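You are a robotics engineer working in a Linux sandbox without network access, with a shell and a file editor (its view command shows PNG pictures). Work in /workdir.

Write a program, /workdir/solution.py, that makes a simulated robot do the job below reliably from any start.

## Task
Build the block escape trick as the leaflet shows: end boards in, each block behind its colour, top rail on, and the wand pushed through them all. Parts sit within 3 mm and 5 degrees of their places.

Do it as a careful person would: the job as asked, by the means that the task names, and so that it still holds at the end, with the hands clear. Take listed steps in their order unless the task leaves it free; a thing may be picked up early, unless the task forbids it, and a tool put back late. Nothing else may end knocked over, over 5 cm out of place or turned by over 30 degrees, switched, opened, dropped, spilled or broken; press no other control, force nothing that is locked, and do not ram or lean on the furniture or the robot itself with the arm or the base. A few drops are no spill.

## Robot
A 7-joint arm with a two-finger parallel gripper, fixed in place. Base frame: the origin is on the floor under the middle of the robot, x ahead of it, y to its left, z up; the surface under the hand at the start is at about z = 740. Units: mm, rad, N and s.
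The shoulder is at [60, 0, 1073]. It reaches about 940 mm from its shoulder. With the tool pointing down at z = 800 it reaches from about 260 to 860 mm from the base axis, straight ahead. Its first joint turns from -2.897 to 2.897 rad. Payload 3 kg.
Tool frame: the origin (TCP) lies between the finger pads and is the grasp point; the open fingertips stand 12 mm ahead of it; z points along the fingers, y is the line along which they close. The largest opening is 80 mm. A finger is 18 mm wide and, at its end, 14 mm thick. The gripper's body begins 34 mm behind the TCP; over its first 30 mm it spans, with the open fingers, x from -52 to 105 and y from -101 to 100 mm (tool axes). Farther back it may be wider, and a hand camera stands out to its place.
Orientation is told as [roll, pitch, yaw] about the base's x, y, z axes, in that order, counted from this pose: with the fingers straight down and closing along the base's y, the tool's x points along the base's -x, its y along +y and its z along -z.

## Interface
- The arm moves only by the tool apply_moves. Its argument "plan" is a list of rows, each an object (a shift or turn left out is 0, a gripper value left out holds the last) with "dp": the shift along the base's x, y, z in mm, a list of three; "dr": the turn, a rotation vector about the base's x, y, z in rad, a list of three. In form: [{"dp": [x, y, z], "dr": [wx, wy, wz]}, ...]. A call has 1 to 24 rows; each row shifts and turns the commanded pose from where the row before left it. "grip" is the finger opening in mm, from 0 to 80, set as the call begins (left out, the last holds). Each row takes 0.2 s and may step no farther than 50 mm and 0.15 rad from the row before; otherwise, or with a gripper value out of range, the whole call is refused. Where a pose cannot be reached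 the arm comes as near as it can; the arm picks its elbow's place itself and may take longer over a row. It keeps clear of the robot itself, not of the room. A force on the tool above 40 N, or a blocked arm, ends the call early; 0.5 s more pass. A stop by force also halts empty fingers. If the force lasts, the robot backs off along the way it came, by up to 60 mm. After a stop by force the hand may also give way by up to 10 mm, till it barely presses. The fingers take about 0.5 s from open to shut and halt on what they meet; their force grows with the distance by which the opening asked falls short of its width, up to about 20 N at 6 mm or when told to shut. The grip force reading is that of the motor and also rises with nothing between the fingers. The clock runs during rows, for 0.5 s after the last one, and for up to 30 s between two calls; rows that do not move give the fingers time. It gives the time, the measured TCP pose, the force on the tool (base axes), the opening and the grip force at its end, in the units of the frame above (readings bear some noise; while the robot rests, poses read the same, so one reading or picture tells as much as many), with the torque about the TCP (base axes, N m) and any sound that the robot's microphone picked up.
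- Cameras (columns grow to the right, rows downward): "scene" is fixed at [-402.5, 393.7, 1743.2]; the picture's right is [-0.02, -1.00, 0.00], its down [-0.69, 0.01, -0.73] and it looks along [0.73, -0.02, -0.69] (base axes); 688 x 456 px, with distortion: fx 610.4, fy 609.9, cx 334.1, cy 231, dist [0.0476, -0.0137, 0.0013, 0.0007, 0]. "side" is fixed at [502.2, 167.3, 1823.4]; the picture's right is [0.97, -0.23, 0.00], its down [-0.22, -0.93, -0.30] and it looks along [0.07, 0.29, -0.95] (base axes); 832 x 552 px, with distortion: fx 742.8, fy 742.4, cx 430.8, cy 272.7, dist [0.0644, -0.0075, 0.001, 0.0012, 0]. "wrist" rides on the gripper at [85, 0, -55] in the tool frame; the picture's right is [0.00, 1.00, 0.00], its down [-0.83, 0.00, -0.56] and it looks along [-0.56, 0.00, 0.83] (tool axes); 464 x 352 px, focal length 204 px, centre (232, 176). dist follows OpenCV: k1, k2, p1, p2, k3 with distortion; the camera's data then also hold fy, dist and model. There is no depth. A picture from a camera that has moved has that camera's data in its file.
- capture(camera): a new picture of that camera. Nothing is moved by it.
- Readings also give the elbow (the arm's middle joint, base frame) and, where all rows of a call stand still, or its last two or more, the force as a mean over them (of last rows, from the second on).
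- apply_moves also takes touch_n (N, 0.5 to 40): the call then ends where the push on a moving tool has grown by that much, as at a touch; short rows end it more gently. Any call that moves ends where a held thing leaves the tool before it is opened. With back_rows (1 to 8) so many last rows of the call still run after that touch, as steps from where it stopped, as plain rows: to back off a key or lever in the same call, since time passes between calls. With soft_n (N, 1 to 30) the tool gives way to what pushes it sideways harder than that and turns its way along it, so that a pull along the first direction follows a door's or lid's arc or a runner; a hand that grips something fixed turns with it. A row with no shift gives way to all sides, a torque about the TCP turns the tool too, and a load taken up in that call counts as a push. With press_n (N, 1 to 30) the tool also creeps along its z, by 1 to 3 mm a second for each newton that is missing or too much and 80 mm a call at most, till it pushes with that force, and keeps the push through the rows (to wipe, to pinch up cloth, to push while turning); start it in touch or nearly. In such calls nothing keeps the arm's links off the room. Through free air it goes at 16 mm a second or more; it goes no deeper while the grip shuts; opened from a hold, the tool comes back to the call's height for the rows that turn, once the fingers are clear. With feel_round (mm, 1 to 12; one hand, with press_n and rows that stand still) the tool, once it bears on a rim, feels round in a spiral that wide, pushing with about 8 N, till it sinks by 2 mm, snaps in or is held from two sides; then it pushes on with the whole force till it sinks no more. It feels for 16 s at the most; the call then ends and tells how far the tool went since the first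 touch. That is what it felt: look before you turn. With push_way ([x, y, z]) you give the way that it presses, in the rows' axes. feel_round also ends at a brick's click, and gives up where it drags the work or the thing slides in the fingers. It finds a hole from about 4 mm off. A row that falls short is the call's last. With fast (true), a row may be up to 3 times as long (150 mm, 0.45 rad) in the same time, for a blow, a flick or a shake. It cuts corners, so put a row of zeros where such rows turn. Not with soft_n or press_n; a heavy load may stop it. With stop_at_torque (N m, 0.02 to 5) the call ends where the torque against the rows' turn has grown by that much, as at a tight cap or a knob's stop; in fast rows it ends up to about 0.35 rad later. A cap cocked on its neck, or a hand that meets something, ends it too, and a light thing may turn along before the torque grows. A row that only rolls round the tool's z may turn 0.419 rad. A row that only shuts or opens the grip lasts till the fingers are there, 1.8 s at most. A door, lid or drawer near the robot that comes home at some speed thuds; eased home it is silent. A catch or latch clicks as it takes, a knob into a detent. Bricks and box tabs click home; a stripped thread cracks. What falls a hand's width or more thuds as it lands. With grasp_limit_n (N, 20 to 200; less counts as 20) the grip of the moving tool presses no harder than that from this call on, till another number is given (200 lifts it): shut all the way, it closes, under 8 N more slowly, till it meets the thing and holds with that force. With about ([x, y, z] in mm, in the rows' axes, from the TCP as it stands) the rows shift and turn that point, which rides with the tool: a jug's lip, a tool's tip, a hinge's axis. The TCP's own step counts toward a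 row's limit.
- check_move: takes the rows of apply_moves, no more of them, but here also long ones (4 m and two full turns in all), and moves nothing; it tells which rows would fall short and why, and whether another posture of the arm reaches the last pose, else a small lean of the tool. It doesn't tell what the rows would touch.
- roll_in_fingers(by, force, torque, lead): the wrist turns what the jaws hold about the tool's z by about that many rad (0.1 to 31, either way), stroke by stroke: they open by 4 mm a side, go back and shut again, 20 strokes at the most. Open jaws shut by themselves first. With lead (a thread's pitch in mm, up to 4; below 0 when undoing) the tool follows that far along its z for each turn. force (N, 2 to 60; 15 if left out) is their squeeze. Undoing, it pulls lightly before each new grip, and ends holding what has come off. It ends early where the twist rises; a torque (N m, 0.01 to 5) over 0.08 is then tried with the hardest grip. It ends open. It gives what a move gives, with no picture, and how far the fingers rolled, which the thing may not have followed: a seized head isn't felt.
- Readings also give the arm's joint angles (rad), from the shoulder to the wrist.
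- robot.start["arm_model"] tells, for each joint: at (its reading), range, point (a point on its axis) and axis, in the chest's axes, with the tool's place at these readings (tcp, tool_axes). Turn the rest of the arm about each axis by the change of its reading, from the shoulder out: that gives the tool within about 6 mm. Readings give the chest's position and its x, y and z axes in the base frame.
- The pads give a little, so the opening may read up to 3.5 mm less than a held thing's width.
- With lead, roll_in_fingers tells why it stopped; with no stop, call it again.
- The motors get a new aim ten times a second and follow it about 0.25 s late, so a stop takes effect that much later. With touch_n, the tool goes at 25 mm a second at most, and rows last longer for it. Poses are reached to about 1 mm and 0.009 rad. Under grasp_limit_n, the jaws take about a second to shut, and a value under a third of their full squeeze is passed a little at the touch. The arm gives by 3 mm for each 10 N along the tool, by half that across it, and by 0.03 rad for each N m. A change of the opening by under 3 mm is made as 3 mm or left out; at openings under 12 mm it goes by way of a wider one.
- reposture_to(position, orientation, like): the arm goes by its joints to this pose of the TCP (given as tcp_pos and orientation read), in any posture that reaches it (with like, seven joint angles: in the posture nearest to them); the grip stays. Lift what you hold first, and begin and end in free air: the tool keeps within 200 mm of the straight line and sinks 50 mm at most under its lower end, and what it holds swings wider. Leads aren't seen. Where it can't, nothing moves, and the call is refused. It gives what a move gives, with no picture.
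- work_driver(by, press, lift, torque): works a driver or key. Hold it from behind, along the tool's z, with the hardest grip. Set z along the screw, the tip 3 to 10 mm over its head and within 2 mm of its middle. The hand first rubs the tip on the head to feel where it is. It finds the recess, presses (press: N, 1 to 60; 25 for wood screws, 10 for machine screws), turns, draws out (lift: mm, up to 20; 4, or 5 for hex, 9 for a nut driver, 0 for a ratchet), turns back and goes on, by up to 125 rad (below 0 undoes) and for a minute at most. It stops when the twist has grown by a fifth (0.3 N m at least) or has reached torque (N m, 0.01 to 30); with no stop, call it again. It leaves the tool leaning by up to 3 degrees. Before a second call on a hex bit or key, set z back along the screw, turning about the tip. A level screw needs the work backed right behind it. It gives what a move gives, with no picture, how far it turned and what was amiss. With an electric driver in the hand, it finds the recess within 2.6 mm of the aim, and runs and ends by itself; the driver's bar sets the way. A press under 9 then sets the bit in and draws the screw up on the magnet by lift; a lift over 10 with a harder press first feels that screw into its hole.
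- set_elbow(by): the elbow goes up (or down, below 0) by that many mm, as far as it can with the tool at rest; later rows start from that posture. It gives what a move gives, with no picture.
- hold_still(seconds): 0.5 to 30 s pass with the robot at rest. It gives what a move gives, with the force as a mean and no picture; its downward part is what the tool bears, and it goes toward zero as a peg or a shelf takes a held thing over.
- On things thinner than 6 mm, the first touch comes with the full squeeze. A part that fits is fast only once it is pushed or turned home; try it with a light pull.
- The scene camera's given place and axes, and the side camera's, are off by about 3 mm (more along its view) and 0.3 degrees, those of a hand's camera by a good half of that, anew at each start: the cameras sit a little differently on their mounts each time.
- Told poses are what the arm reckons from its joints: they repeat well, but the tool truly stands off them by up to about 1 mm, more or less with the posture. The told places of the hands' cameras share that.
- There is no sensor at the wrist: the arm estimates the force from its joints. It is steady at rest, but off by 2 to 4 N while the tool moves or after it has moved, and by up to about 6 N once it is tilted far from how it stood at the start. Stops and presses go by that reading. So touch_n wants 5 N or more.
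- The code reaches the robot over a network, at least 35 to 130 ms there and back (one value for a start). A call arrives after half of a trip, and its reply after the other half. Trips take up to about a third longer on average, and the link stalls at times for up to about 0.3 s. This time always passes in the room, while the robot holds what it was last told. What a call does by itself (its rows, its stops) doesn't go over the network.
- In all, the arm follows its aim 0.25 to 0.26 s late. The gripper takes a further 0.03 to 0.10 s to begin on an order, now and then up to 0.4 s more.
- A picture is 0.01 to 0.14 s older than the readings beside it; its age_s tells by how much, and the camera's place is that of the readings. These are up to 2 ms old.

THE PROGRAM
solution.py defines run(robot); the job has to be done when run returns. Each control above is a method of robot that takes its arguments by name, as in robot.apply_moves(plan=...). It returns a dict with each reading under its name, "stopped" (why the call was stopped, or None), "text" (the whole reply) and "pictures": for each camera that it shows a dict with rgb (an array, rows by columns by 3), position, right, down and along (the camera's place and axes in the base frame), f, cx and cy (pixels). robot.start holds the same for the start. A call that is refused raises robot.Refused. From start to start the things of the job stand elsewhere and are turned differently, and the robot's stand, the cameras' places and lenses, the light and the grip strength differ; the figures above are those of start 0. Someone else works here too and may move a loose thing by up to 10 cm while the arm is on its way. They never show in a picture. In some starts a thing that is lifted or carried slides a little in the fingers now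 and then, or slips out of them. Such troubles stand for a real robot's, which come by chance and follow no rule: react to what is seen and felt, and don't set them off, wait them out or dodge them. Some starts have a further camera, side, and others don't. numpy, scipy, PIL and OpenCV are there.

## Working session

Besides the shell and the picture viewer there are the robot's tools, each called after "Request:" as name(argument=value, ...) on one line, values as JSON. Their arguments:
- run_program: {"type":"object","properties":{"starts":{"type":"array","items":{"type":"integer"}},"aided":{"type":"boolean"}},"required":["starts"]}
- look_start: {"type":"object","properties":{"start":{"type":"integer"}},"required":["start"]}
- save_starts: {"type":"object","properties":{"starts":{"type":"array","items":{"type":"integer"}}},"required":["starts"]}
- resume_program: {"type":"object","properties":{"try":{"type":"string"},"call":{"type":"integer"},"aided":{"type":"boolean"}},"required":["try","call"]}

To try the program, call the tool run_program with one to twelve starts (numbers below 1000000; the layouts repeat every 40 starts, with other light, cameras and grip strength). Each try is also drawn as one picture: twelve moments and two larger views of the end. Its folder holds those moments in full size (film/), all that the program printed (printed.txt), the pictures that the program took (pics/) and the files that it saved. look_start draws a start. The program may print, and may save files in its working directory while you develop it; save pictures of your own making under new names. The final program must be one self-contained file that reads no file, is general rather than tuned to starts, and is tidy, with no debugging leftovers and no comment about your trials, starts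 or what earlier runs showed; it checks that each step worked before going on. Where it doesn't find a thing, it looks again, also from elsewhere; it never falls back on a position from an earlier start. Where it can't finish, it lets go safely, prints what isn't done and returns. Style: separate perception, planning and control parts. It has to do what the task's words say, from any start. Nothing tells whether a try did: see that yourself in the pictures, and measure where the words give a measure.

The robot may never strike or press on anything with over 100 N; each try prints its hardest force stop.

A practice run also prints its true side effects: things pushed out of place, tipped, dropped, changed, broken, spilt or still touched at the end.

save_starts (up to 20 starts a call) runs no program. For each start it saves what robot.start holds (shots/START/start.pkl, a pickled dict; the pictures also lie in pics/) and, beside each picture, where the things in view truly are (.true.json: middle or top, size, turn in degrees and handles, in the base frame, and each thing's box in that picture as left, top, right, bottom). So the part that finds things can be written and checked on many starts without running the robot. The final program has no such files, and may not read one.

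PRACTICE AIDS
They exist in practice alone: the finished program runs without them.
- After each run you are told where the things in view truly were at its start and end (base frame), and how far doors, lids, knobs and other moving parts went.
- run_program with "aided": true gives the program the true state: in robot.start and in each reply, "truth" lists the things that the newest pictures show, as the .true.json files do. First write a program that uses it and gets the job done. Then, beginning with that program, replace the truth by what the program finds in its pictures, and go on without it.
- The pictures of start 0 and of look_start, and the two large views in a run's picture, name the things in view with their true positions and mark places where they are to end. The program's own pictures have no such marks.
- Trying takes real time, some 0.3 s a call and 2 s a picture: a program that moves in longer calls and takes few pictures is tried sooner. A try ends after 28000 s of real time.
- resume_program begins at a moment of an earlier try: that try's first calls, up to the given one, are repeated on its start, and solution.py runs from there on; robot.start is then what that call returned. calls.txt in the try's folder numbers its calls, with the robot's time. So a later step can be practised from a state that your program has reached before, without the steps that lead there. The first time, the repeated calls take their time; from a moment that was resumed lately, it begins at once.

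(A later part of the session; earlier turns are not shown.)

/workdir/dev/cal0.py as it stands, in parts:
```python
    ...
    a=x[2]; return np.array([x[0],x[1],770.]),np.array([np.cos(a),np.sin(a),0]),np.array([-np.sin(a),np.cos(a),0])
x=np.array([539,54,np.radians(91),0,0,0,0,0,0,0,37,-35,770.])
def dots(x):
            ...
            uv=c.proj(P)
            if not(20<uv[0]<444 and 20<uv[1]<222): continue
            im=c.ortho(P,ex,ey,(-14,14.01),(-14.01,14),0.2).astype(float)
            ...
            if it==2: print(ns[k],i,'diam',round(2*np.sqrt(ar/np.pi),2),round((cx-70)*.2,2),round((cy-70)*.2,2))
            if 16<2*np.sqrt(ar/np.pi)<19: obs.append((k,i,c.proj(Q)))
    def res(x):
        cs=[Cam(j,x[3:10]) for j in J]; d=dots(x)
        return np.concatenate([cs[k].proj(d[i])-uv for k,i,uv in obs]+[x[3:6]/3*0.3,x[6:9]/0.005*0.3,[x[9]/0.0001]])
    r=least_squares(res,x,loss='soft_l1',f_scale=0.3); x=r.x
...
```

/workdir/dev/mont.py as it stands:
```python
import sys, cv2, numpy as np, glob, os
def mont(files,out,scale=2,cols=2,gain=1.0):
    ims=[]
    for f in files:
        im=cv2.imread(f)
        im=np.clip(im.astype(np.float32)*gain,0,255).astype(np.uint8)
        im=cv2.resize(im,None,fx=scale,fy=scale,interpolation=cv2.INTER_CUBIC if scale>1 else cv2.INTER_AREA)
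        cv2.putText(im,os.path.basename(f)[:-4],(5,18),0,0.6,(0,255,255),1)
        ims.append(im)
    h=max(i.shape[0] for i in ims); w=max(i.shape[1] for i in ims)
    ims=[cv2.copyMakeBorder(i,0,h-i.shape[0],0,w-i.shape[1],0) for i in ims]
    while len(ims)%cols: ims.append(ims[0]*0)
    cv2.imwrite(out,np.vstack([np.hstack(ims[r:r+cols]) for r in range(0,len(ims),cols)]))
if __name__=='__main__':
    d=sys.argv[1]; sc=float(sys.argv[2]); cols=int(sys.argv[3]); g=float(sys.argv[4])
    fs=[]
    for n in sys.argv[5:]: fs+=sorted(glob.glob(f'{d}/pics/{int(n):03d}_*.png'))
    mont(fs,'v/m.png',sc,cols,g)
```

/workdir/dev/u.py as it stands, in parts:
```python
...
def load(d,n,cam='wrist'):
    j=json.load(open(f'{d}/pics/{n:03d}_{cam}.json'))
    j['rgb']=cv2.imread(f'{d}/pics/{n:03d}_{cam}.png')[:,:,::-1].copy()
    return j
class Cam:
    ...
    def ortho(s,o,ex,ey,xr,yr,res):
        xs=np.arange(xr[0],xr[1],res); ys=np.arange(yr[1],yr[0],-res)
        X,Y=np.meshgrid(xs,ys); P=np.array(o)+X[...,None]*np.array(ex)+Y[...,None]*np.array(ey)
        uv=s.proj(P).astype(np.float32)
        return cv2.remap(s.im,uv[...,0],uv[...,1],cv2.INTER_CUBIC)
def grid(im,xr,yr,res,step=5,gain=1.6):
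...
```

View /workdir/v/m.png

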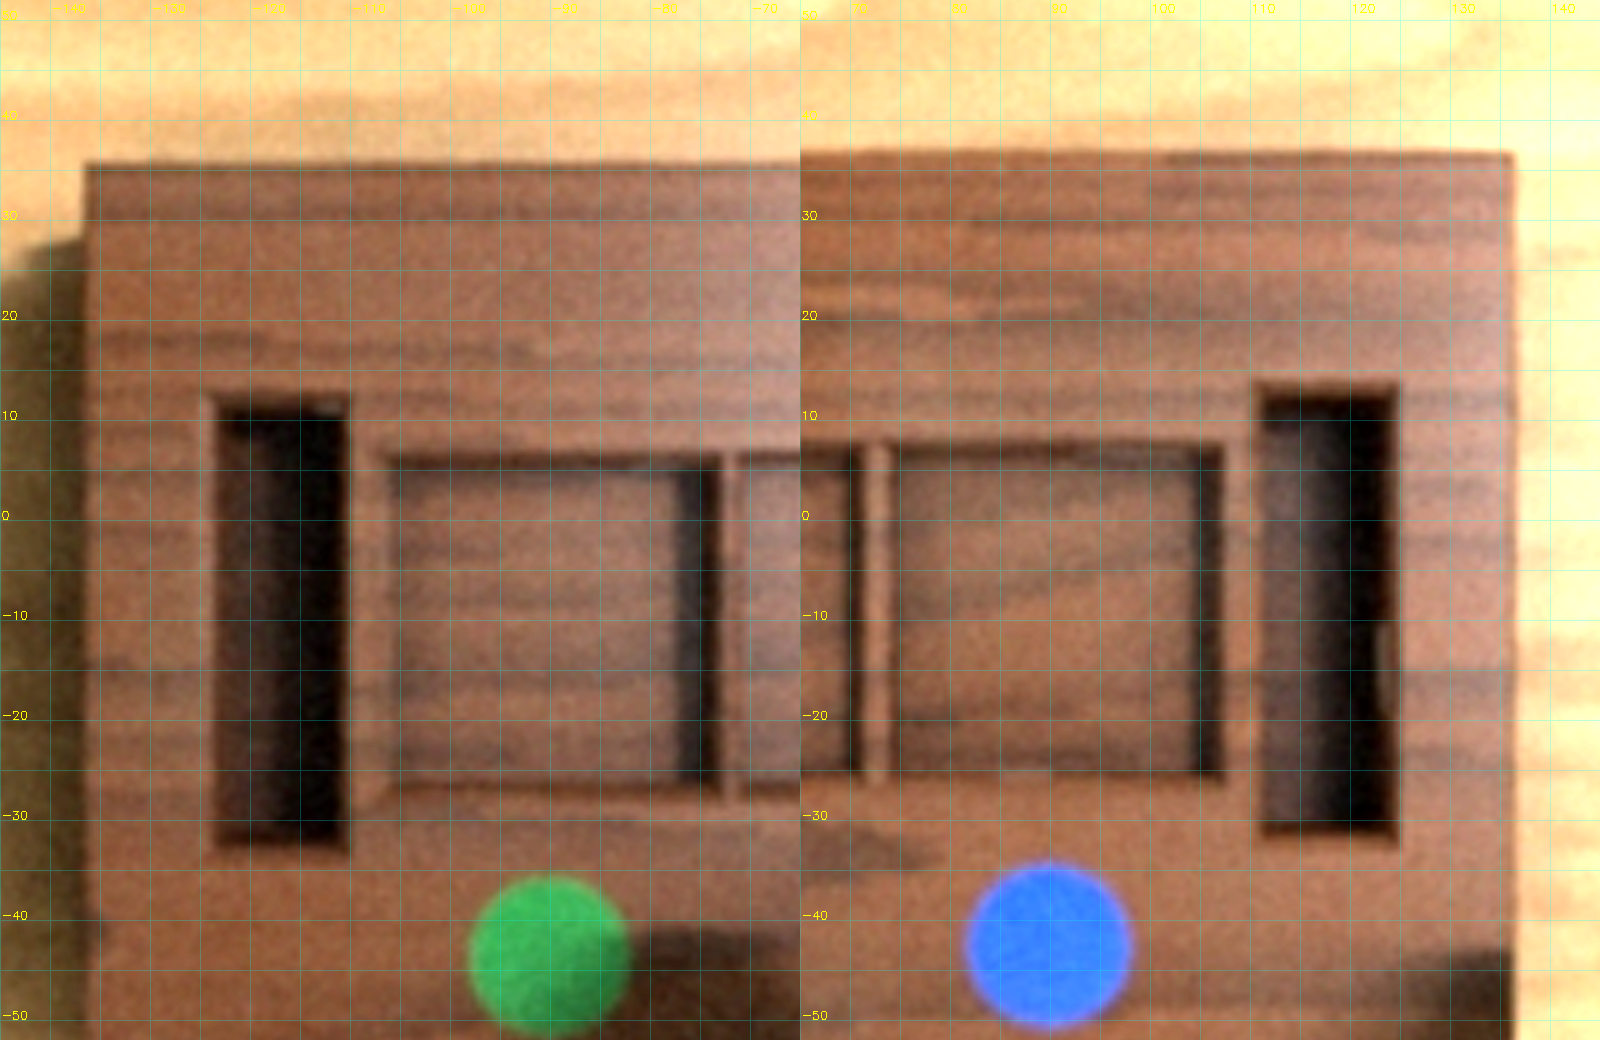

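```bash
cd /workdir; sed -i 's/37,-35,770/36,-33,770/; s/if 16<2\*np.sqrt(ar\/np.pi)<19/if 15.4<2*np.sqrt(ar\/np.pi)<16.8/; s/20<uv\[1\]<222/20<uv[1]<250/; s/\[x\[9\]\/0.0001\]/[x[9]\/0.0001,(x[11]+33)*100]/' dev/cal0.py; python3 dev/cal0.py
cat > dev/meas1.py <<'E'
import sys; sys.path.insert(0,'dev')
from u import *
D='runs/004_start5'; x=np.load('dev/cal0.npy')
def C(n): return Cam(load(D,n),x[3:10])
def ax(d): a=np.radians(d); return np.array([np.cos(a),np.sin(a),0]),np.array([-np.sin(a),np.cos(a),0])
ez=np.array([0,0,1.])
ex,ey=ax(-93)
o=np.array([703,333,746.])
r=0.1
ims=[grid(C(47).ortho(o-6*ex,ey,ez,(-30,30),(-8,62),r),(-30,30),(-8,62),r)]
ims.append(grid(C(47).ortho(o+ez*57,ey,-ex,(-30,30),(-35,35),r),(-30,30),(-35,35),r))
ex,ey=ax(-87); o=np.array([571,313,762.])
ims.append(grid(C(61).ortho(o-16*ex,ey,ez,(-30,30),(-35,35),r),(-30,30),(-35,35),r))
row1=np.hstack(ims)
ex,ey=ax(-89); o=np.array([745,-167,768.])
ims=[grid(C(71).ortho(o,ex,ey,(65,155),(-35,35),r),(65,155),(-35,35),r,gain=2),grid(C(71).ortho(np.array([695,-168,762.]),ex,ey,(65,155),(-35,35),r),(65,155),(-35,35),r,gain=2)]
cv2.imwrite('v/m1.png',np.vstack([row1,np.hstack(ims)]))
E
python3 dev/meas1.py
```

```text
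[ 5.396745e+02  5.374150e+01  1.586300e+00  2.510600e+00 -8.137000e-01
 -2.705500e+00  1.600000e-03 -2.400000e-03 -2.400000e-03 -0.000000e+00
  3.609460e+01 -3.300000e+01  7.701980e+02] 90.88563832194455 34 1.1875327095265449
[ 5.397010e+02  5.371820e+01  1.585500e+00  2.499500e+00 -6.477000e-01
 -2.882000e+00  2.300000e-03 -2.400000e-03 -1.900000e-03 -0.000000e+00
  3.609590e+01 -3.300000e+01  7.703559e+02] 90.84016528461626 34 0.2768094046262568
4 0 diam 15.88 0.39 0.12
4 1 diam 15.89 0.37 0.16
4 2 diam 16.66 0.32 0.08
4 3 diam 16.42 0.16 0.14
4 4 diam 16.43 0.11 0.09
4 5 diam 16.25 -0.09 -0.01
9 0 diam 15.59 0.38 -0.18
9 1 diam 17.55 -0.22 5.27
9 2 diam 16.21 0.19 -0.01
9 3 diam 16.09 -0.09 -0.09
13 0 diam 15.95 -0.19 0.27
13 1 diam 17.39 -0.69 5.1
13 2 diam 16.42 -0.0 0.27
13 3 diam 15.0 -0.88 -0.78
13 4 diam 14.0 2.38 -1.79
13 5 diam 16.2 -0.05 0.19
18 2 diam 16.33 0.01 -0.18
18 3 diam 16.25 0.11 -0.27
18 4 diam 13.85 0.55 -2.3
18 5 diam 16.25 0.01 -0.23
23 0 diam 16.08 0.17 0.14
23 1 diam 15.56 0.0 -0.51
23 2 diam 16.52 -0.02 0.05
23 3 diam 16.42 -0.18 0.06
28 0 diam 17.6 0.61 1.45
28 1 diam 16.59 -0.23 0.7
28 2 diam 16.78 -0.13 0.29
28 3 diam 16.68 0.23 0.35
28 4 diam 16.55 -0.02 -0.09
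28 5 diam 16.35 -0.17 -0.37
32 2 diam 16.52 0.09 -0.37
32 3 diam 16.25 0.11 -0.29
32 4 diam 16.69 0.34 0.09
32 5 diam 16.38 0.12 -0.47
37 3 diam 16.33 -0.4 0.07
37 4 diam 16.27 0.07 0.12
37 5 diam 16.45 0.13 0.07
42 0 diam 15.94 -0.29 -0.12
42 1 diam 16.13 -0.13 -0.05
42 2 diam 16.36 -0.04 0.0
[ 5.397046e+02  5.371920e+01  1.585400e+00  2.495800e+00 -6.326000e-01
 -2.902300e+00  2.400000e-03 -2.400000e-03 -1.800000e-03 -0.000000e+00
  3.609440e+01 -3.300000e+01  7.703732e+02] 90.83435656799993 34 0.28068109253963014
```

View /workdir/v/m.png

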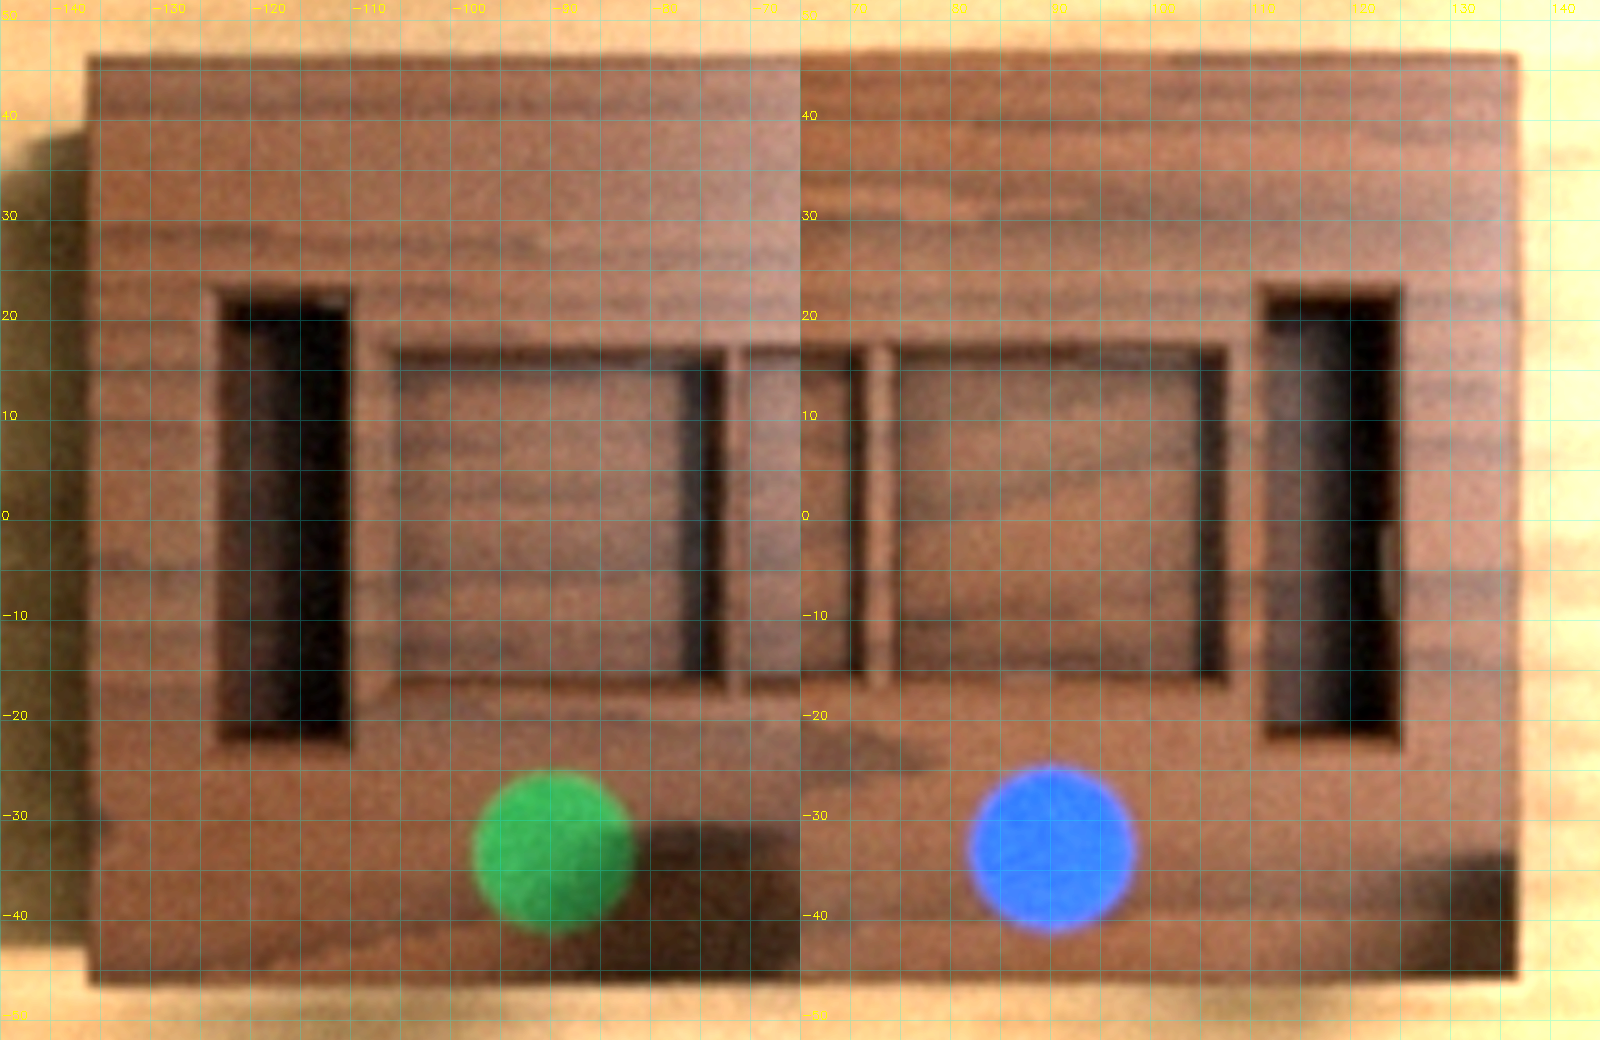

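View /workdir/v/m1.png

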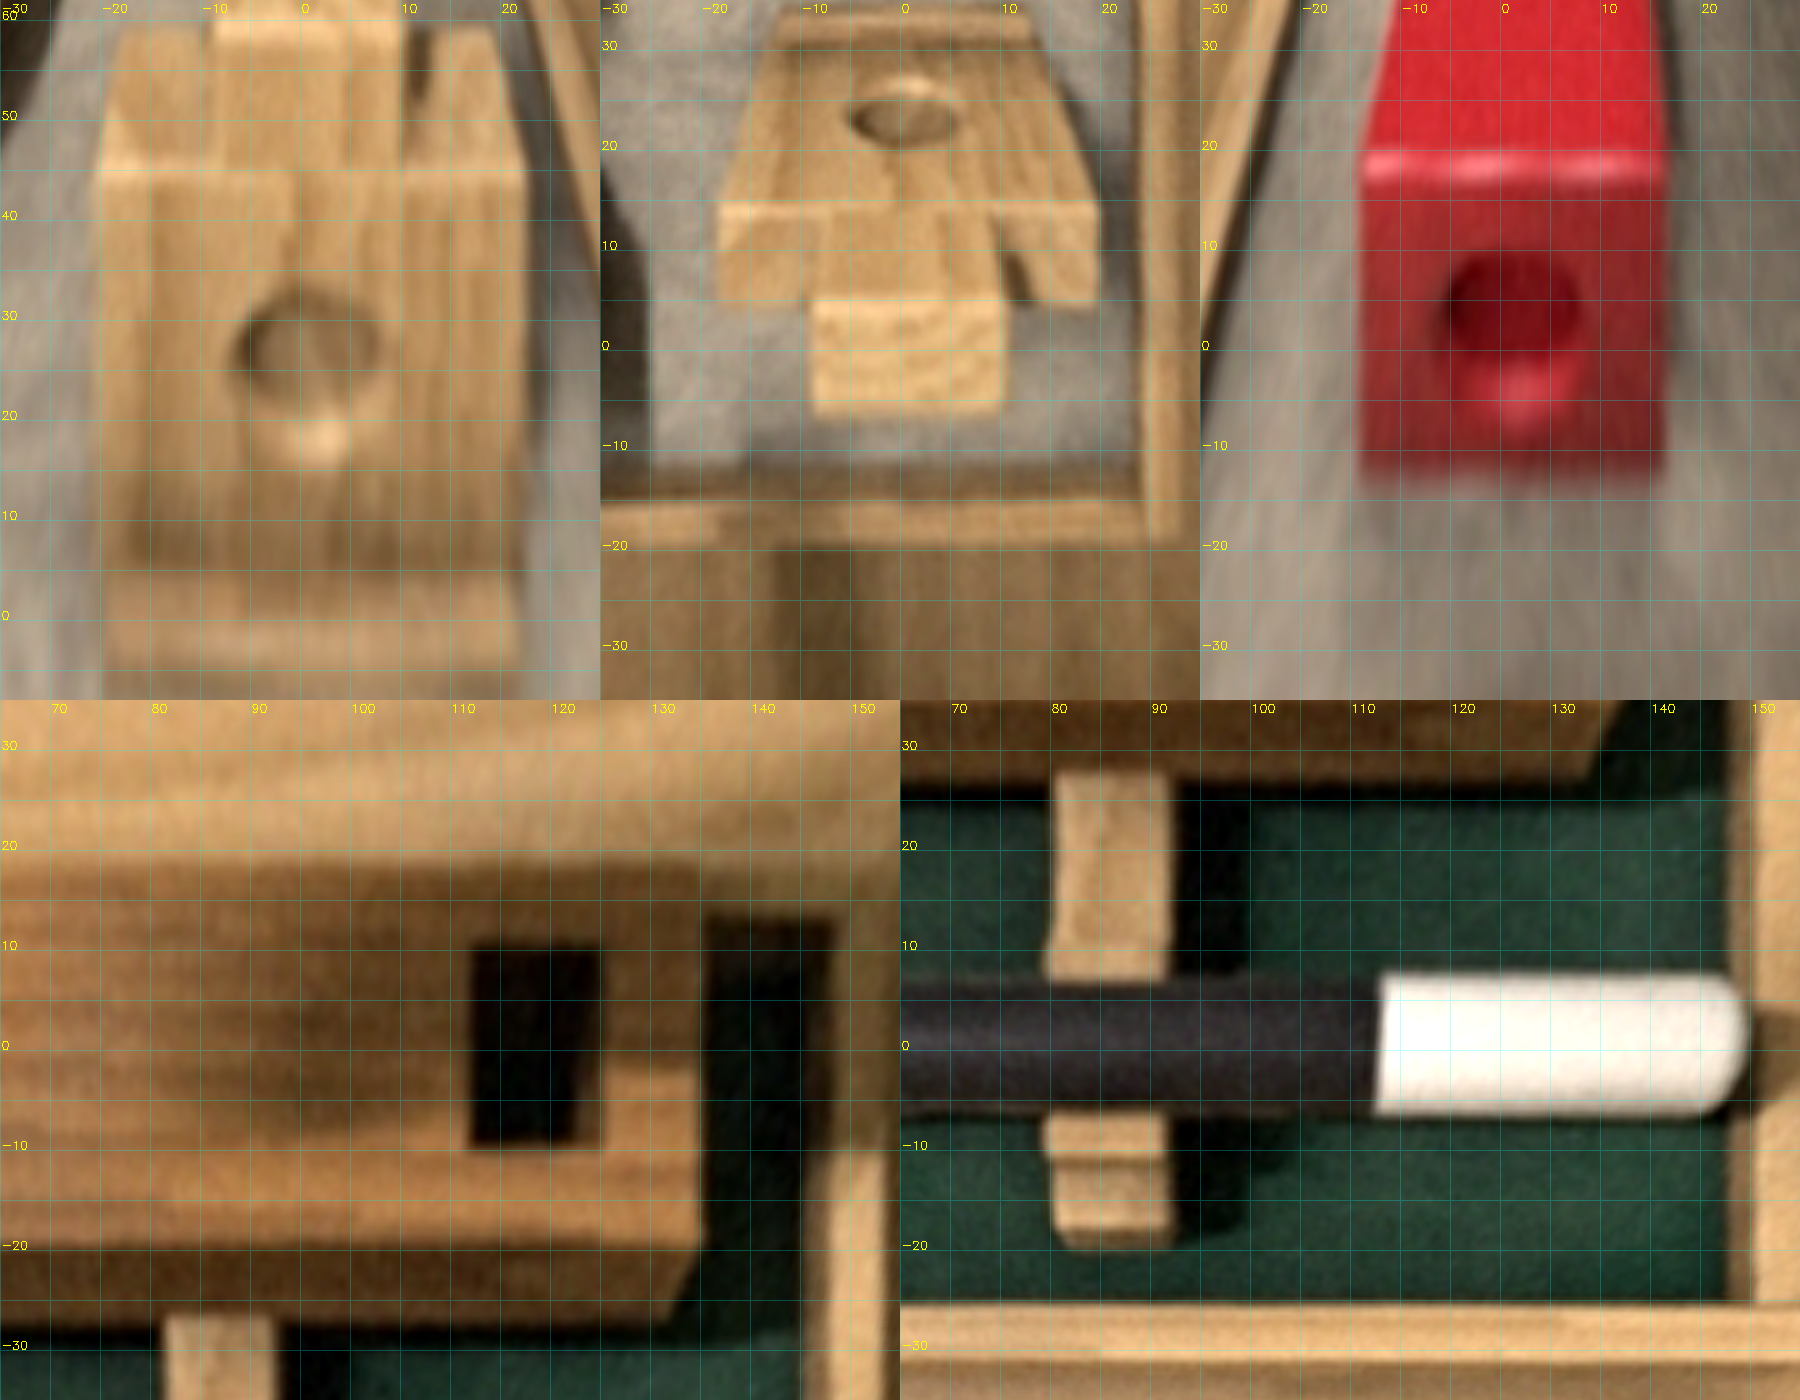

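```bash
cd /workdir
cat > dev/base.py <<'E'
import numpy as np, pickle, os
from scipy.spatial.transform import Rotation as Rot
R0=np.diag([-1.,1,-1])
def tool(yaw,pitch=0,roll=0):
    return Rot.from_euler('ZYX',[yaw,pitch,roll],degrees=True).as_matrix()@R0
class A:
    def __init__(s,robot):
        s.r=robot; s.last=robot.start; s.sync()
    def meas(s): return np.array(s.last['tcp_pos']), Rot.from_euler('xyz',s.last['orientation']).as_matrix()@R0
    def sync(s): s.p,s.R=s.meas()
    def go(s,p,R=None,step=45,tail=0,say=True,**k):
        R=s.R if R is None else R
        p=np.array(p,float); d=p-s.p; w=Rot.from_matrix(R@s.R.T).as_rotvec()
        n=int(max(np.linalg.norm(d)/step,np.linalg.norm(w)/0.14))+1
        rows=[{'dp':(d/n).tolist(),'dr':(w/n).tolist()}]*n+[{'dp':[0,0,0]}]*tail
        s.p=p; s.R=R
        while rows:
            s.last=s.r.apply_moves(plan=rows[:24],**k); rows=rows[24:]
            if s.last['stopped']: s.sync(); break
        m,M=s.meas()
        if say: print('go',np.round(p,1),'err',np.round(m-p,1),np.round(Rot.from_matrix(M@R.T).as_rotvec(),3),s.last['stopped'],s.last['force'],s.last['finger_gap'],s.last['grip_force'],s.last['clock'])
    def grip(s,g,n=3,**k):
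        s.last=s.r.apply_moves(plan=[{'dp':[0,0,0]}]*n,grip=g,**k); print('grip',g,s.last['finger_gap'],s.last['grip_force'],s.last['force'],s.last['stopped'],s.last['clock'])
E
cat dev/base.py > solution.py; cat >> solution.py <<'E'
def run(robot):
    a=A(robot)
    a.go([420,-200,900],tool(0))
    for tgt,R in (([420,-200,800],tool(0)),([500,-100,850],tool(40)),([450,-250,830],tool(-60,20))):
        a.go(tgt,R); tgt=np.array(tgt,float)
        for i in range(4):
            m,M=a.meas()
            a.go(a.p+(tgt-m),R@M.T@a.R,say=False)
            m,M=a.meas(); print('  corr',np.round(m-tgt,2),np.round(Rot.from_matrix(M@R.T).as_rotvec(),4))
    for i in range(6): a.go(a.p+[0.3,0,0])
    for i in range(6): a.go(a.p-[0.3,0,0])
    a.grip(0)
    first=True
    for pitch,roll,g in ((0,0,0),(30,0,0),(45,0,0),(55,0,0),(65,0,0),(75,0,0),(-20,0,0),(-30,0,0),(-40,0,0),(-50,0,0),(0,15,0),(0,25,0),(0,35,0),(0,-25,0),(0,-35,0),(0,15,50),(0,25,50),(0,0,50)):
        yaw=180 if pitch>0 else 0
        a.go([a.p[0],a.p[1],900],say=False,grip=g)
        if abs(Rot.from_matrix(tool(yaw)@a.R.T).as_rotvec()[2])>2: a.go([480,-230,900],tool(90),say=False)
        a.go([480,-230,900],tool(yaw-25,pitch,roll),say=False)
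        z0=770 if -25<pitch<35 and abs(roll)<20 else 840
        a.go([480,-230,z0],say=False)
        a.go([480,-230,735],step=5,touch_n=6,say=False)
        print(pitch,roll,g,'->',a.last['tcp_pos'],a.last['orientation'],a.last['force'],a.last['moment'],a.last['stopped'])
        if first: print(a.last['text']); first=False
        if (pitch,roll) in((45,0),(-30,0),(0,25)): robot.capture(camera='scene')
    a.go([a.p[0],a.p[1],900])
E
```

```text
(no output)
```

Request:
run_program(starts=[5])

```text
start 5: the program ran to its end; ended at 178 s after 108 calls; force stops 0; side effects: none; picture: runs/005_start5/film.png
truly, at the start (base frame, mm): weighted plinth middle [539.0, 54.0, 755.0], turned 91.0 degrees; green block middle [629.0, 366.0, 762.0], turned 142.0 degrees; red block middle [571.0, 313.0, 762.0], turned -87.0 degrees; yellow block middle [641.0, 442.0, 762.0], turned -177.0 degrees; purple block middle [577.0, 445.0, 762.0], turned -93.0 degrees; orange block middle [635.0, 310.0, 762.0], turned -3.0 degrees; blue block middle [574.0, 379.0, 762.0], turned -3.0 degrees; end board middle [707.0, 413.0, 774.0], turned -93.0 degrees; end board middle [703.0, 333.0, 774.0], turned -93.0 degrees; top rail middle [745.0, -167.0, 762.0], turned -89.0 degrees; black wand middle [695.0, -168.0, 762.0], turned -89.0 degrees; wand tray middle [723.0, -167.0, 751.0], turned -89.0 degrees
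truly, at the end (base frame, mm): weighted plinth middle [539.0, 54.0, 755.0], turned 91.0 degrees; green block middle [629.0, 366.0, 762.0], turned 142.0 degrees; red block middle [571.0, 313.0, 762.0], turned -87.0 degrees; yellow block middle [641.0, 442.0, 762.0], turned -177.0 degrees; purple block middle [577.0, 445.0, 762.0], turned -93.0 degrees; orange block middle [635.0, 310.0, 762.0], turned -3.0 degrees; blue block middle [574.0, 379.0, 762.0], turned -3.0 degrees; end board middle [707.0, 413.0, 774.0], turned -93.0 degrees; end board middle [703.0, 333.0, 774.0], turned -93.0 degrees; top rail middle [745.0, -167.0, 762.0], turned -89.0 degrees; black wand middle [695.0, -168.0, 762.0], turned -89.0 degrees; wand tray middle [723.0, -167.0, 751.0], turned -89.0 degrees
ped in row 6: the force on the tool changed by as much as was asked; the commanded pose now lies on the row's line, as far along as the tool got
clock: 34.9
tcp_pos: [480.4, -229.5, 752.6]
orientation: [-0.002, 0.0, -0.436]
force: [0.1, -0.5, 1.0]
moment: [-0.04, 0.01, 0.08]
finger_gap: 0.0
grip_force: 23.7
joint angles: [-0.321, 0.494, -0.133, 2.412, 0.253, 0.248, -0.25]
elbow: [267.0, -80.9, 1313.0]
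joints allow a turn about the tool's z of: [2.967, -4.363]
chest position: [0.0, -0.2, 1073.0]
chest axes: [[1.0, 0.0, -0.0001], [0.0, 1.0, 0.0], [0.0001, 0.0, 1.0]]
stopped in row 6: the force on the tool changed by as much as was asked; the commanded pose now lies on the row's line, as far along as the tool got
30 0 0 -> [480.9, -229.3, 770.9] [0.004, 0.52, 2.707] [0.3, 1.8, 0.9] [-0.17, -0.03, 0.08] None
45 0 0 -> [481.0, -230.4, 762.1] [0.004, 0.523, 2.704] [0.0, -0.7, 0.4] [0.16, -0.07, 0.13] None
55 0 0 -> [480.8, -229.5, 761.1] [0.0, 0.702, 2.698] [-1.1, 1.3, -0.2] [-0.13, -0.24, 0.01] None
65 0 0 -> [481.2, -230.8, 776.5] [0.002, 0.864, 2.705] [2.3, 0.5, 1.6] [0.01, 0.17, 0.06] None
75 0 0 -> [481.9, -231.8, 873.4] [-0.004, 1.026, 2.703] [-2.4, -1.0, 1.9] [0.18, 0.0, 0.31] None
-20 0 0 -> [481.6, -231.7, 872.5] [-0.005, -0.627, -0.438] [-0.9, 0.1, 0.2] [0.02, -0.02, 0.05] None
-30 0 0 -> [481.7, -232.0, 871.7] [-0.007, -0.803, -0.438] [-1.1, -0.8, 1.8] [0.19, -0.11, 0.32] None
-40 0 0 -> [481.6, -232.1, 871.5] [-0.007, -0.981, -0.442] [0.4, 1.4, 0.6] [0.1, 0.01, 0.11] None
-50 0 0 -> [481.5, -232.7, 935.0] [0.011, -1.147, -0.452] [0.8, 1.0, 1.9] [0.04, 0.05, 0.18] None
0 15 0 -> [481.3, -232.7, 933.9] [0.269, -0.26, -0.513] [-1.0, 1.6, 1.4] [-0.1, 0.07, 0.03] None
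0 25 0 -> [481.8, -232.6, 933.3] [0.449, -0.241, -0.557] [0.1, 0.4, -0.2] [0.04, 0.01, 0.14] None
0 35 0 -> [481.1, -233.1, 932.5] [0.624, -0.22, -0.597] [1.2, 0.7, 0.3] [-0.06, 0.12, 0.17] None
0 -25 0 -> [481.5, -232.7, 932.1] [-0.454, -0.248, -0.323] [0.7, 0.5, 1.3] [0.02, -0.06, 0.02] None
0 -35 0 -> [481.7, -232.9, 931.3] [-0.632, -0.223, -0.281] [-0.5, 2.0, 2.1] [-0.02, -0.11, 0.33] None
0 15 50 -> [481.5, -233.2, 930.5] [0.267, -0.26, -0.511] [3.2, 0.7, 0.4] [-0.21, 0.21, 0.17] None
0 25 50 -> [481.5, -232.3, 930.1] [0.449, -0.244, -0.557] [1.2, -1.0, 0.0] [0.13, 0.13, 0.19] None
0 0 50 -> [481.4, -232.5, 929.6] [-0.003, -0.272, -0.438] [-0.9, -1.0, 1.5] [0.07, -0.09, 0.17] None
go [ 480. -230.  900.] err [  0.4  -2.7 194.1] [-0.118 -0.245 -0.002] None [0.6, 1.7, -1.0] 49.6 0.1 177.6
```

```bash
cd /workdir; cat runs/005*/printed.txt | cut -c1-260
```

```text
go [ 420. -200.  900.] err [-0.7 -0.9  0.2] [ 0.002 -0.002  0.   ] None [1.5, -0.7, 1.6] 80.0 0.1 1.6
go [ 420. -200.  800.] err [ 0.6 -0.4  0.6] [ 0.    -0.002  0.   ] None [1.0, 0.1, 1.4] 80.0 0.1 2.8
  corr [-0.3  0.2 -0.5] [-0.001 -0.002 -0.   ]
  corr [-0.5  0.2  0.5] [ 0.005  0.003 -0.   ]
  corr [ 0.3 -0.2 -0.3] [-0.002 -0.002 -0.   ]
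  corr [ 0.3 -0.3 -0.3] [-0.002 -0.002 -0.   ]
go [ 500. -100.  850.] err [0.5 0.5 0.6] [-0.006  0.001 -0.   ] None [-1.4, 0.0, 2.2] 80.0 0.0 7.7
  corr [-0.3 -0.5  0.3] [ 0.0004 -0.0036 -0.0011]
  corr [-0.2 -0.6 -0.6] [ 0.0067  0.003  -0.0021]
  corr [0.  0.7 0.4] [ 0.001  -0.0044 -0.0021]
  corr [-0.4 -0.3  0.4] [-0.0055  0.0019  0.0089]
go [ 450. -250.  830.] err [ 0.8  0.2 -0.1] [-0.003  0.001 -0.002] None [0.5, -0.1, 0.0] 80.0 0.0 14.2
  corr [-0.1 -0.6  0.6] [-0.0019  0.0011  0.0009]
  corr [0.1 0.9 0.3] [ 0.0088 -0.0014  0.0011]
  corr [-0.2 -0.9 -0.1] [-0.008  -0.0003  0.0016]
  corr [-0.2  0.7  0. ] [ 0.0062 -0.0008  0.0018]
go [ 449.7 -249.6  829.3] err [0.  0.2 0.7] [ 0.002 -0.001  0.003] None [0.3, -0.1, 0.2] 80.0 0.2 18.3
go [ 450.  -249.6  829.3] err [1.3 0.5 0.7] [ 0.002 -0.001  0.003] None [-0.5, -0.1, 0.4] 80.0 0.0 19.2
go [ 450.3 -249.6  829.3] err [0.9 0.5 0.7] [ 0.002 -0.001  0.003] None [-0.6, -0.1, 0.4] 80.0 0.0 20.0
go [ 450.6 -249.6  829.3] err [0.6 0.5 0.7] [ 0.002 -0.001  0.003] None [-0.6, -0.1, 0.4] 80.0 0.0 20.8
go [ 450.9 -249.6  829.3] err [0.3 0.5 0.7] [ 0.002 -0.001  0.003] None [-0.6, 0.0, 0.4] 80.0 0.0 21.6
go [ 451.2 -249.6  829.3] err [-0.   0.5  0.7] [ 0.002 -0.001  0.003] None [-0.7, 0.0, 0.4] 80.0 0.2 22.4
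go [ 450.9 -249.6  829.3] err [0.3 0.5 0.7] [ 0.002 -0.001  0.003] None [-0.6, 0.0, 0.4] 80.0 0.0 23.3
go [ 450.6 -249.6  829.3] err [0.6 0.5 0.7] [ 0.002 -0.001  0.003] None [-0.6, 0.0, 0.4] 80.0 0.1 24.1
go [ 450.3 -249.6  829.3] err [0.9 0.5 0.7] [ 0.002 -0.001  0.003] None [-0.6, -0.1, 0.4] 80.0 0.0 24.9
go [ 450.  -249.6  829.3] err [1.2 0.5 0.7] [ 0.002 -0.001  0.003] None [-0.6, -0.1, 0.4] 80.0 0.1 25.7
go [ 449.7 -249.6  829.3] err [1.5 0.5 0.7] [ 0.002 -0.001  0.003] None [-0.6, 0.0, 0.4] 80.0 0.2 26.6
go [ 449.4 -249.6  829.3] err [0.2 0.2 0.6] [ 0.002 -0.001  0.003] None [-0.8, 0.4, 0.8] 80.0 0.0 27.4
grip 0 0.0 23.6 [-0.9, 0.4, 0.7] None 29.0
0 0 0 -> [480.4, -229.5, 752.6] [-0.002, 0.0, -0.436] [0.1, -0.5, 1.0] [-0.04, 0.01, 0.08] stopped in row 6: the force on the tool changed by as much as was asked; the commanded pose now lies on the row's line, as far along as the tool got
clock: 34.9
tcp_pos: [480.4, -229.5, 752.6]
orientation: [-0.002, 0.0, -0.436]
force: [0.1, -0.5, 1.0]
moment: [-0.04, 0.01, 0.08]
finger_gap: 0.0
grip_force: 23.7
joint angles: [-0.321, 0.494, -0.133, 2.412, 0.253, 0.248, -0.25]
elbow: [267.0, -80.9, 1313.0]
joints allow a turn about the tool's z of: [2.967, -4.363]
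chest position: [0.0, -0.2, 1073.0]
chest axes: [[1.0, 0.0, -0.0001], [0.0, 1.0, 0.0], [0.0001, 0.0, 1.0]]
stopped in row 6: the force on the tool changed by as much as was asked; the commanded pose now lies on the row's line, as far along as the tool got
30 0 0 -> [480.9, -229.3, 770.9] [0.004, 0.52, 2.707] [0.3, 1.8, 0.9] [-0.17, -0.03, 0.08] None
45 0 0 -> [481.0, -230.4, 762.1] [0.004, 0.523, 2.704] [0.0, -0.7, 0.4] [0.16, -0.07, 0.13] None
55 0 0 -> [480.8, -229.5, 761.1] [0.0, 0.702, 2.698] [-1.1, 1.3, -0.2] [-0.13, -0.24, 0.01] None
65 0 0 -> [481.2, -230.8, 776.5] [0.002, 0.864, 2.705] [2.3, 0.5, 1.6] [0.01, 0.17, 0.06] None
75 0 0 -> [481.9, -231.8, 873.4] [-0.004, 1.026, 2.703] [-2.4, -1.0, 1.9] [0.18, 0.0, 0.31] None
-20 0 0 -> [481.6, -231.7, 872.5] [-0.005, -0.627, -0.438] [-0.9, 0.1, 0.2] [0.02, -0.02, 0.05] None
-30 0 0 -> [481.7, -232.0, 871.7] [-0.007, -0.803, -0.438] [-1.1, -0.8, 1.8] [0.19, -0.11, 0.32] None
-40 0 0 -> [481.6, -232.1, 871.5] [-0.007, -0.981, -0.442] [0.4, 1.4, 0.6] [0.1, 0.01, 0.11] None
-50 0 0 -> [481.5, -232.7, 935.0] [0.011, -1.147, -0.452] [0.8, 1.0, 1.9] [0.04, 0.05, 0.18] None
0 15 0 -> [481.3, -232.7, 933.9] [0.269, -0.26, -0.513] [-1.0, 1.6, 1.4] [-0.1, 0.07, 0.03] None
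0 25 0 -> [481.8, -232.6, 933.3] [0.449, -0.241, -0.557] [0.1, 0.4, -0.2] [0.04, 0.01, 0.14] None
0 35 0 -> [481.1, -233.1, 932.5] [0.624, -0.22, -0.597] [1.2, 0.7, 0.3] [-0.06, 0.12, 0.17] None
0 -25 0 -> [481.5, -232.7, 932.1] [-0.454, -0.248, -0.323] [0.7, 0.5, 1.3] [0.02, -0.06, 0.02] None
0 -35 0 -> [481.7, -232.9, 931.3] [-0.632, -0.223, -0.281] [-0.5, 2.0, 2.1] [-0.02, -0.11, 0.33] None
0 15 50 -> [481.5, -233.2, 930.5] [0.267, -0.26, -0.511] [3.2, 0.7, 0.4] [-0.21, 0.21, 0.17] None
0 25 50 -> [481.5, -232.3, 930.1] [0.449, -0.244, -0.557] [1.2, -1.0, 0.0] [0.13, 0.13, 0.19] None
0 0 50 -> [481.4, -232.5, 929.6] [-0.003, -0.272, -0.438] [-0.9, -1.0, 1.5] [0.07, -0.09, 0.17] None
go [ 480. -230.  900.] err [  0.4  -2.7 194.1] [-0.118 -0.245 -0.002] None [0.6, 1.7, -1.0] 49.6 0.1 177.6
```

```bash
cd /workdir; cat dev/base.py > solution.py; cat >> solution.py <<'E'
def run(robot):
    a=A(robot)
    a.go([520,-150,830],tool(20))
    def show():
        m,M=a.meas(); print(np.round(a.p,1),a.last['tcp_pos'],a.last['orientation'],a.last['joint angles'])
    for d in ([.25,0,0],[0,.25,0],[0,0,-.25]):
        print('sweep',d)
        for i in range(14): a.go(a.p+d,say=False); show()
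        for i in range(8): a.go(a.p-d,say=False); show()
    print('yaw')
    for i in range(12): a.go(a.p,Rot.from_euler('z',0.001).as_matrix()@a.R,say=False); show()
    print('repeat')
    p=a.p.copy()
    for d in ([0,0,10],[0,0,10],[0,0,-10],[10,0,0],[-10,0,0],[0,10,0],[0,-10,0],[0,0,3],[0,0,3]):
        a.go(p+d,say=False); a.go(p,say=False); show()
    a.last=robot.hold_still(seconds=2); show()
    a.grip(0)
    a.go([480,-230,770],tool(-25)); 
    a.go([480,-230,735],step=5,touch_n=6); print(a.last['text'])
    a.go([480,-230,790]); print(a.last['text'])
    a.go([480,-230,775],step=5,touch_n=6); print(a.last['text'])
    a.go([480,-230,900]); print(a.last['text'])
    a.go([900,-230,900]); print(a.last['text'])
    a.go([700,-230,900]); print(a.last['text'])
E
```

```text
(no output)
```

Request:
run_program(starts=[5])

```text
start 5: the program ran to its end; ended at 97 s after 106 calls; force stops 0; side effects: none; picture: runs/006_start5/film.png
truly, at the start (base frame, mm): weighted plinth middle [539.0, 54.0, 755.0], turned 91.0 degrees; green block middle [629.0, 366.0, 762.0], turned 142.0 degrees; red block middle [571.0, 313.0, 762.0], turned -87.0 degrees; yellow block middle [641.0, 442.0, 762.0], turned -177.0 degrees; purple block middle [577.0, 445.0, 762.0], turned -93.0 degrees; orange block middle [635.0, 310.0, 762.0], turned -3.0 degrees; blue block middle [574.0, 379.0, 762.0], turned -3.0 degrees; end board middle [707.0, 413.0, 774.0], turned -93.0 degrees; end board middle [703.0, 333.0, 774.0], turned -93.0 degrees; top rail middle [745.0, -167.0, 762.0], turned -89.0 degrees; black wand middle [695.0, -168.0, 762.0], turned -89.0 degrees; wand tray middle [723.0, -167.0, 751.0], turned -89.0 degrees
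truly, at the end (base frame, mm): weighted plinth middle [539.0, 54.0, 755.0], turned 91.0 degrees; green block middle [629.0, 366.0, 762.0], turned 142.0 degrees; red block middle [571.0, 313.0, 762.0], turned -87.0 degrees; yellow block middle [641.0, 442.0, 762.0], turned -177.0 degrees; purple block middle [577.0, 445.0, 762.0], turned -93.0 degrees; orange block middle [635.0, 310.0, 762.0], turned -3.0 degrees; blue block middle [574.0, 379.0, 762.0], turned -3.0 degrees; end board middle [707.0, 413.0, 774.0], turned -93.0 degrees; end board middle [703.0, 333.0, 774.0], turned -93.0 degrees; top rail middle [745.0, -167.0, 762.0], turned -89.0 degrees; black wand middle [695.0, -168.0, 762.0], turned -89.0 degrees; wand tray middle [723.0, -167.0, 751.0], turned -89.0 degrees; block escape leaflet middle [895.0, 130.0, 873.0], turned -90.0 degrees
4]
finger_gap: 0.0
grip_force: 23.7
joint angles: [-0.244, 0.389, -0.215, 2.44, 0.264, 0.332, -0.253]
elbow: [244.9, -64.0, 1335.0]
joints allow a turn about the tool's z of: [2.967, -4.363]
chest position: [-0.1, -0.2, 1073.0]
chest axes: [[1.0, 0.0, 0.0], [0.0, 1.0, -0.0001], [0.0, 0.0001, 1.0]]
go [ 480. -230.  775.] err [ 0.6 -0.2 -0.9] [0. 0. 0.] None [-0.5, -0.2, 0.7] 0.0 23.5 90.5
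clock: 90.5
tcp_pos: [480.6, -230.2, 774.1]
orientation: [0.003, 0.003, -0.44]
force: [-0.5, -0.2, 0.7]
moment: [0.04, -0.07, 0.1]
finger_gap: 0.0
grip_force: 23.5
joint angles: [-0.264, 0.436, -0.19, 2.426, 0.284, 0.302, -0.271]
elbow: [255.9, -69.0, 1324.9]
joints allow a turn about the tool's z of: [2.967, -4.363]
chest position: [0.0, -0.2, 1073.0]
chest axes: [[1.0, 0.0, -0.0001], [0.0, 1.0, 0.0], [0.0001, 0.0, 1.0]]
go [ 480. -230.  900.] err [0.2 0.3 0.1] [-0.    -0.001  0.002] None [0.0, 0.4, -1.6] 0.0 23.8 91.7
clock: 91.7
tcp_pos: [480.2, -229.7, 900.1]
orientation: [0.003, 0.002, -0.438]
force: [0.0, 0.4, -1.6]
moment: [-0.06, 0.01, 0.04]
finger_gap: 0.0
grip_force: 23.8
joint angles: [-0.161, 0.091, -0.335, 2.466, 0.059, 0.59, -0.106]
elbow: [161.1, -43.9, 1381.0]
joints allow a turn about the tool's z of: [2.793, -3.491]
chest position: [-0.1, -0.2, 1073.0]
chest axes: [[1.0, 0.0, 0.0], [0.0, 1.0, 0.0], [0.0, 0.0, 1.0]]
go [ 900. -230.  900.] err [-67.    0.2  -1. ] [-0.001 -0.     0.   ] None [-1.4, 0.1, -0.2] 0.0 23.5 94.5
clock: 94.5
tcp_pos: [833.0, -229.8, 899.0]
orientation: [0.002, 0.002, -0.44]
force: [-1.4, 0.1, -0.2]
moment: [-0.1, -0.11, 0.02]
finger_gap: 0.0
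grip_force: 23.5
joint angles: [-0.241, 1.26, -0.171, 0.49, 0.168, 1.4, 0.117]
elbow: [373.2, -91.0, 1092.1]
out of reach, approached as far as the arm can: row 9 (row 9: the arm is stretched; short by 26.0 mm and 0.0 rad)
joints allow a turn about the tool's z of: [1.92, -3.84]
chest position: [-0.1, -0.2, 1073.0]
chest axes: [[1.0, 0.0, 0.0], [0.0, 1.0, 0.0], [0.0, 0.0, 1.0]]
go [ 700. -230.  900.] err [-67.6   0.4  -0.1] [-0.002 -0.002  0.009] None [-1.0, 0.7, 0.3] 0.0 23.4 96.8
clock: 96.8
tcp_pos: [632.4, -229.6, 899.9]
orientation: [0.002, 0.0, -0.431]
force: [-1.0, 0.7, 0.3]
moment: [-0.11, -0.21, 0.06]
finger_gap: 0.0
grip_force: 23.4
joint angles: [-0.159, 0.431, -0.236, 1.96, 0.143, 0.766, -0.045]
elbow: [259.0, -50.8, 1327.0]
joints allow a turn about the tool's z of: [2.618, -4.189]
chest position: [-0.1, -0.2, 1073.0]
chest axes: [[1.0, 0.0, 0.0], [0.0, 1.0, 0.0], [0.0, 0.0, 1.0]]
```

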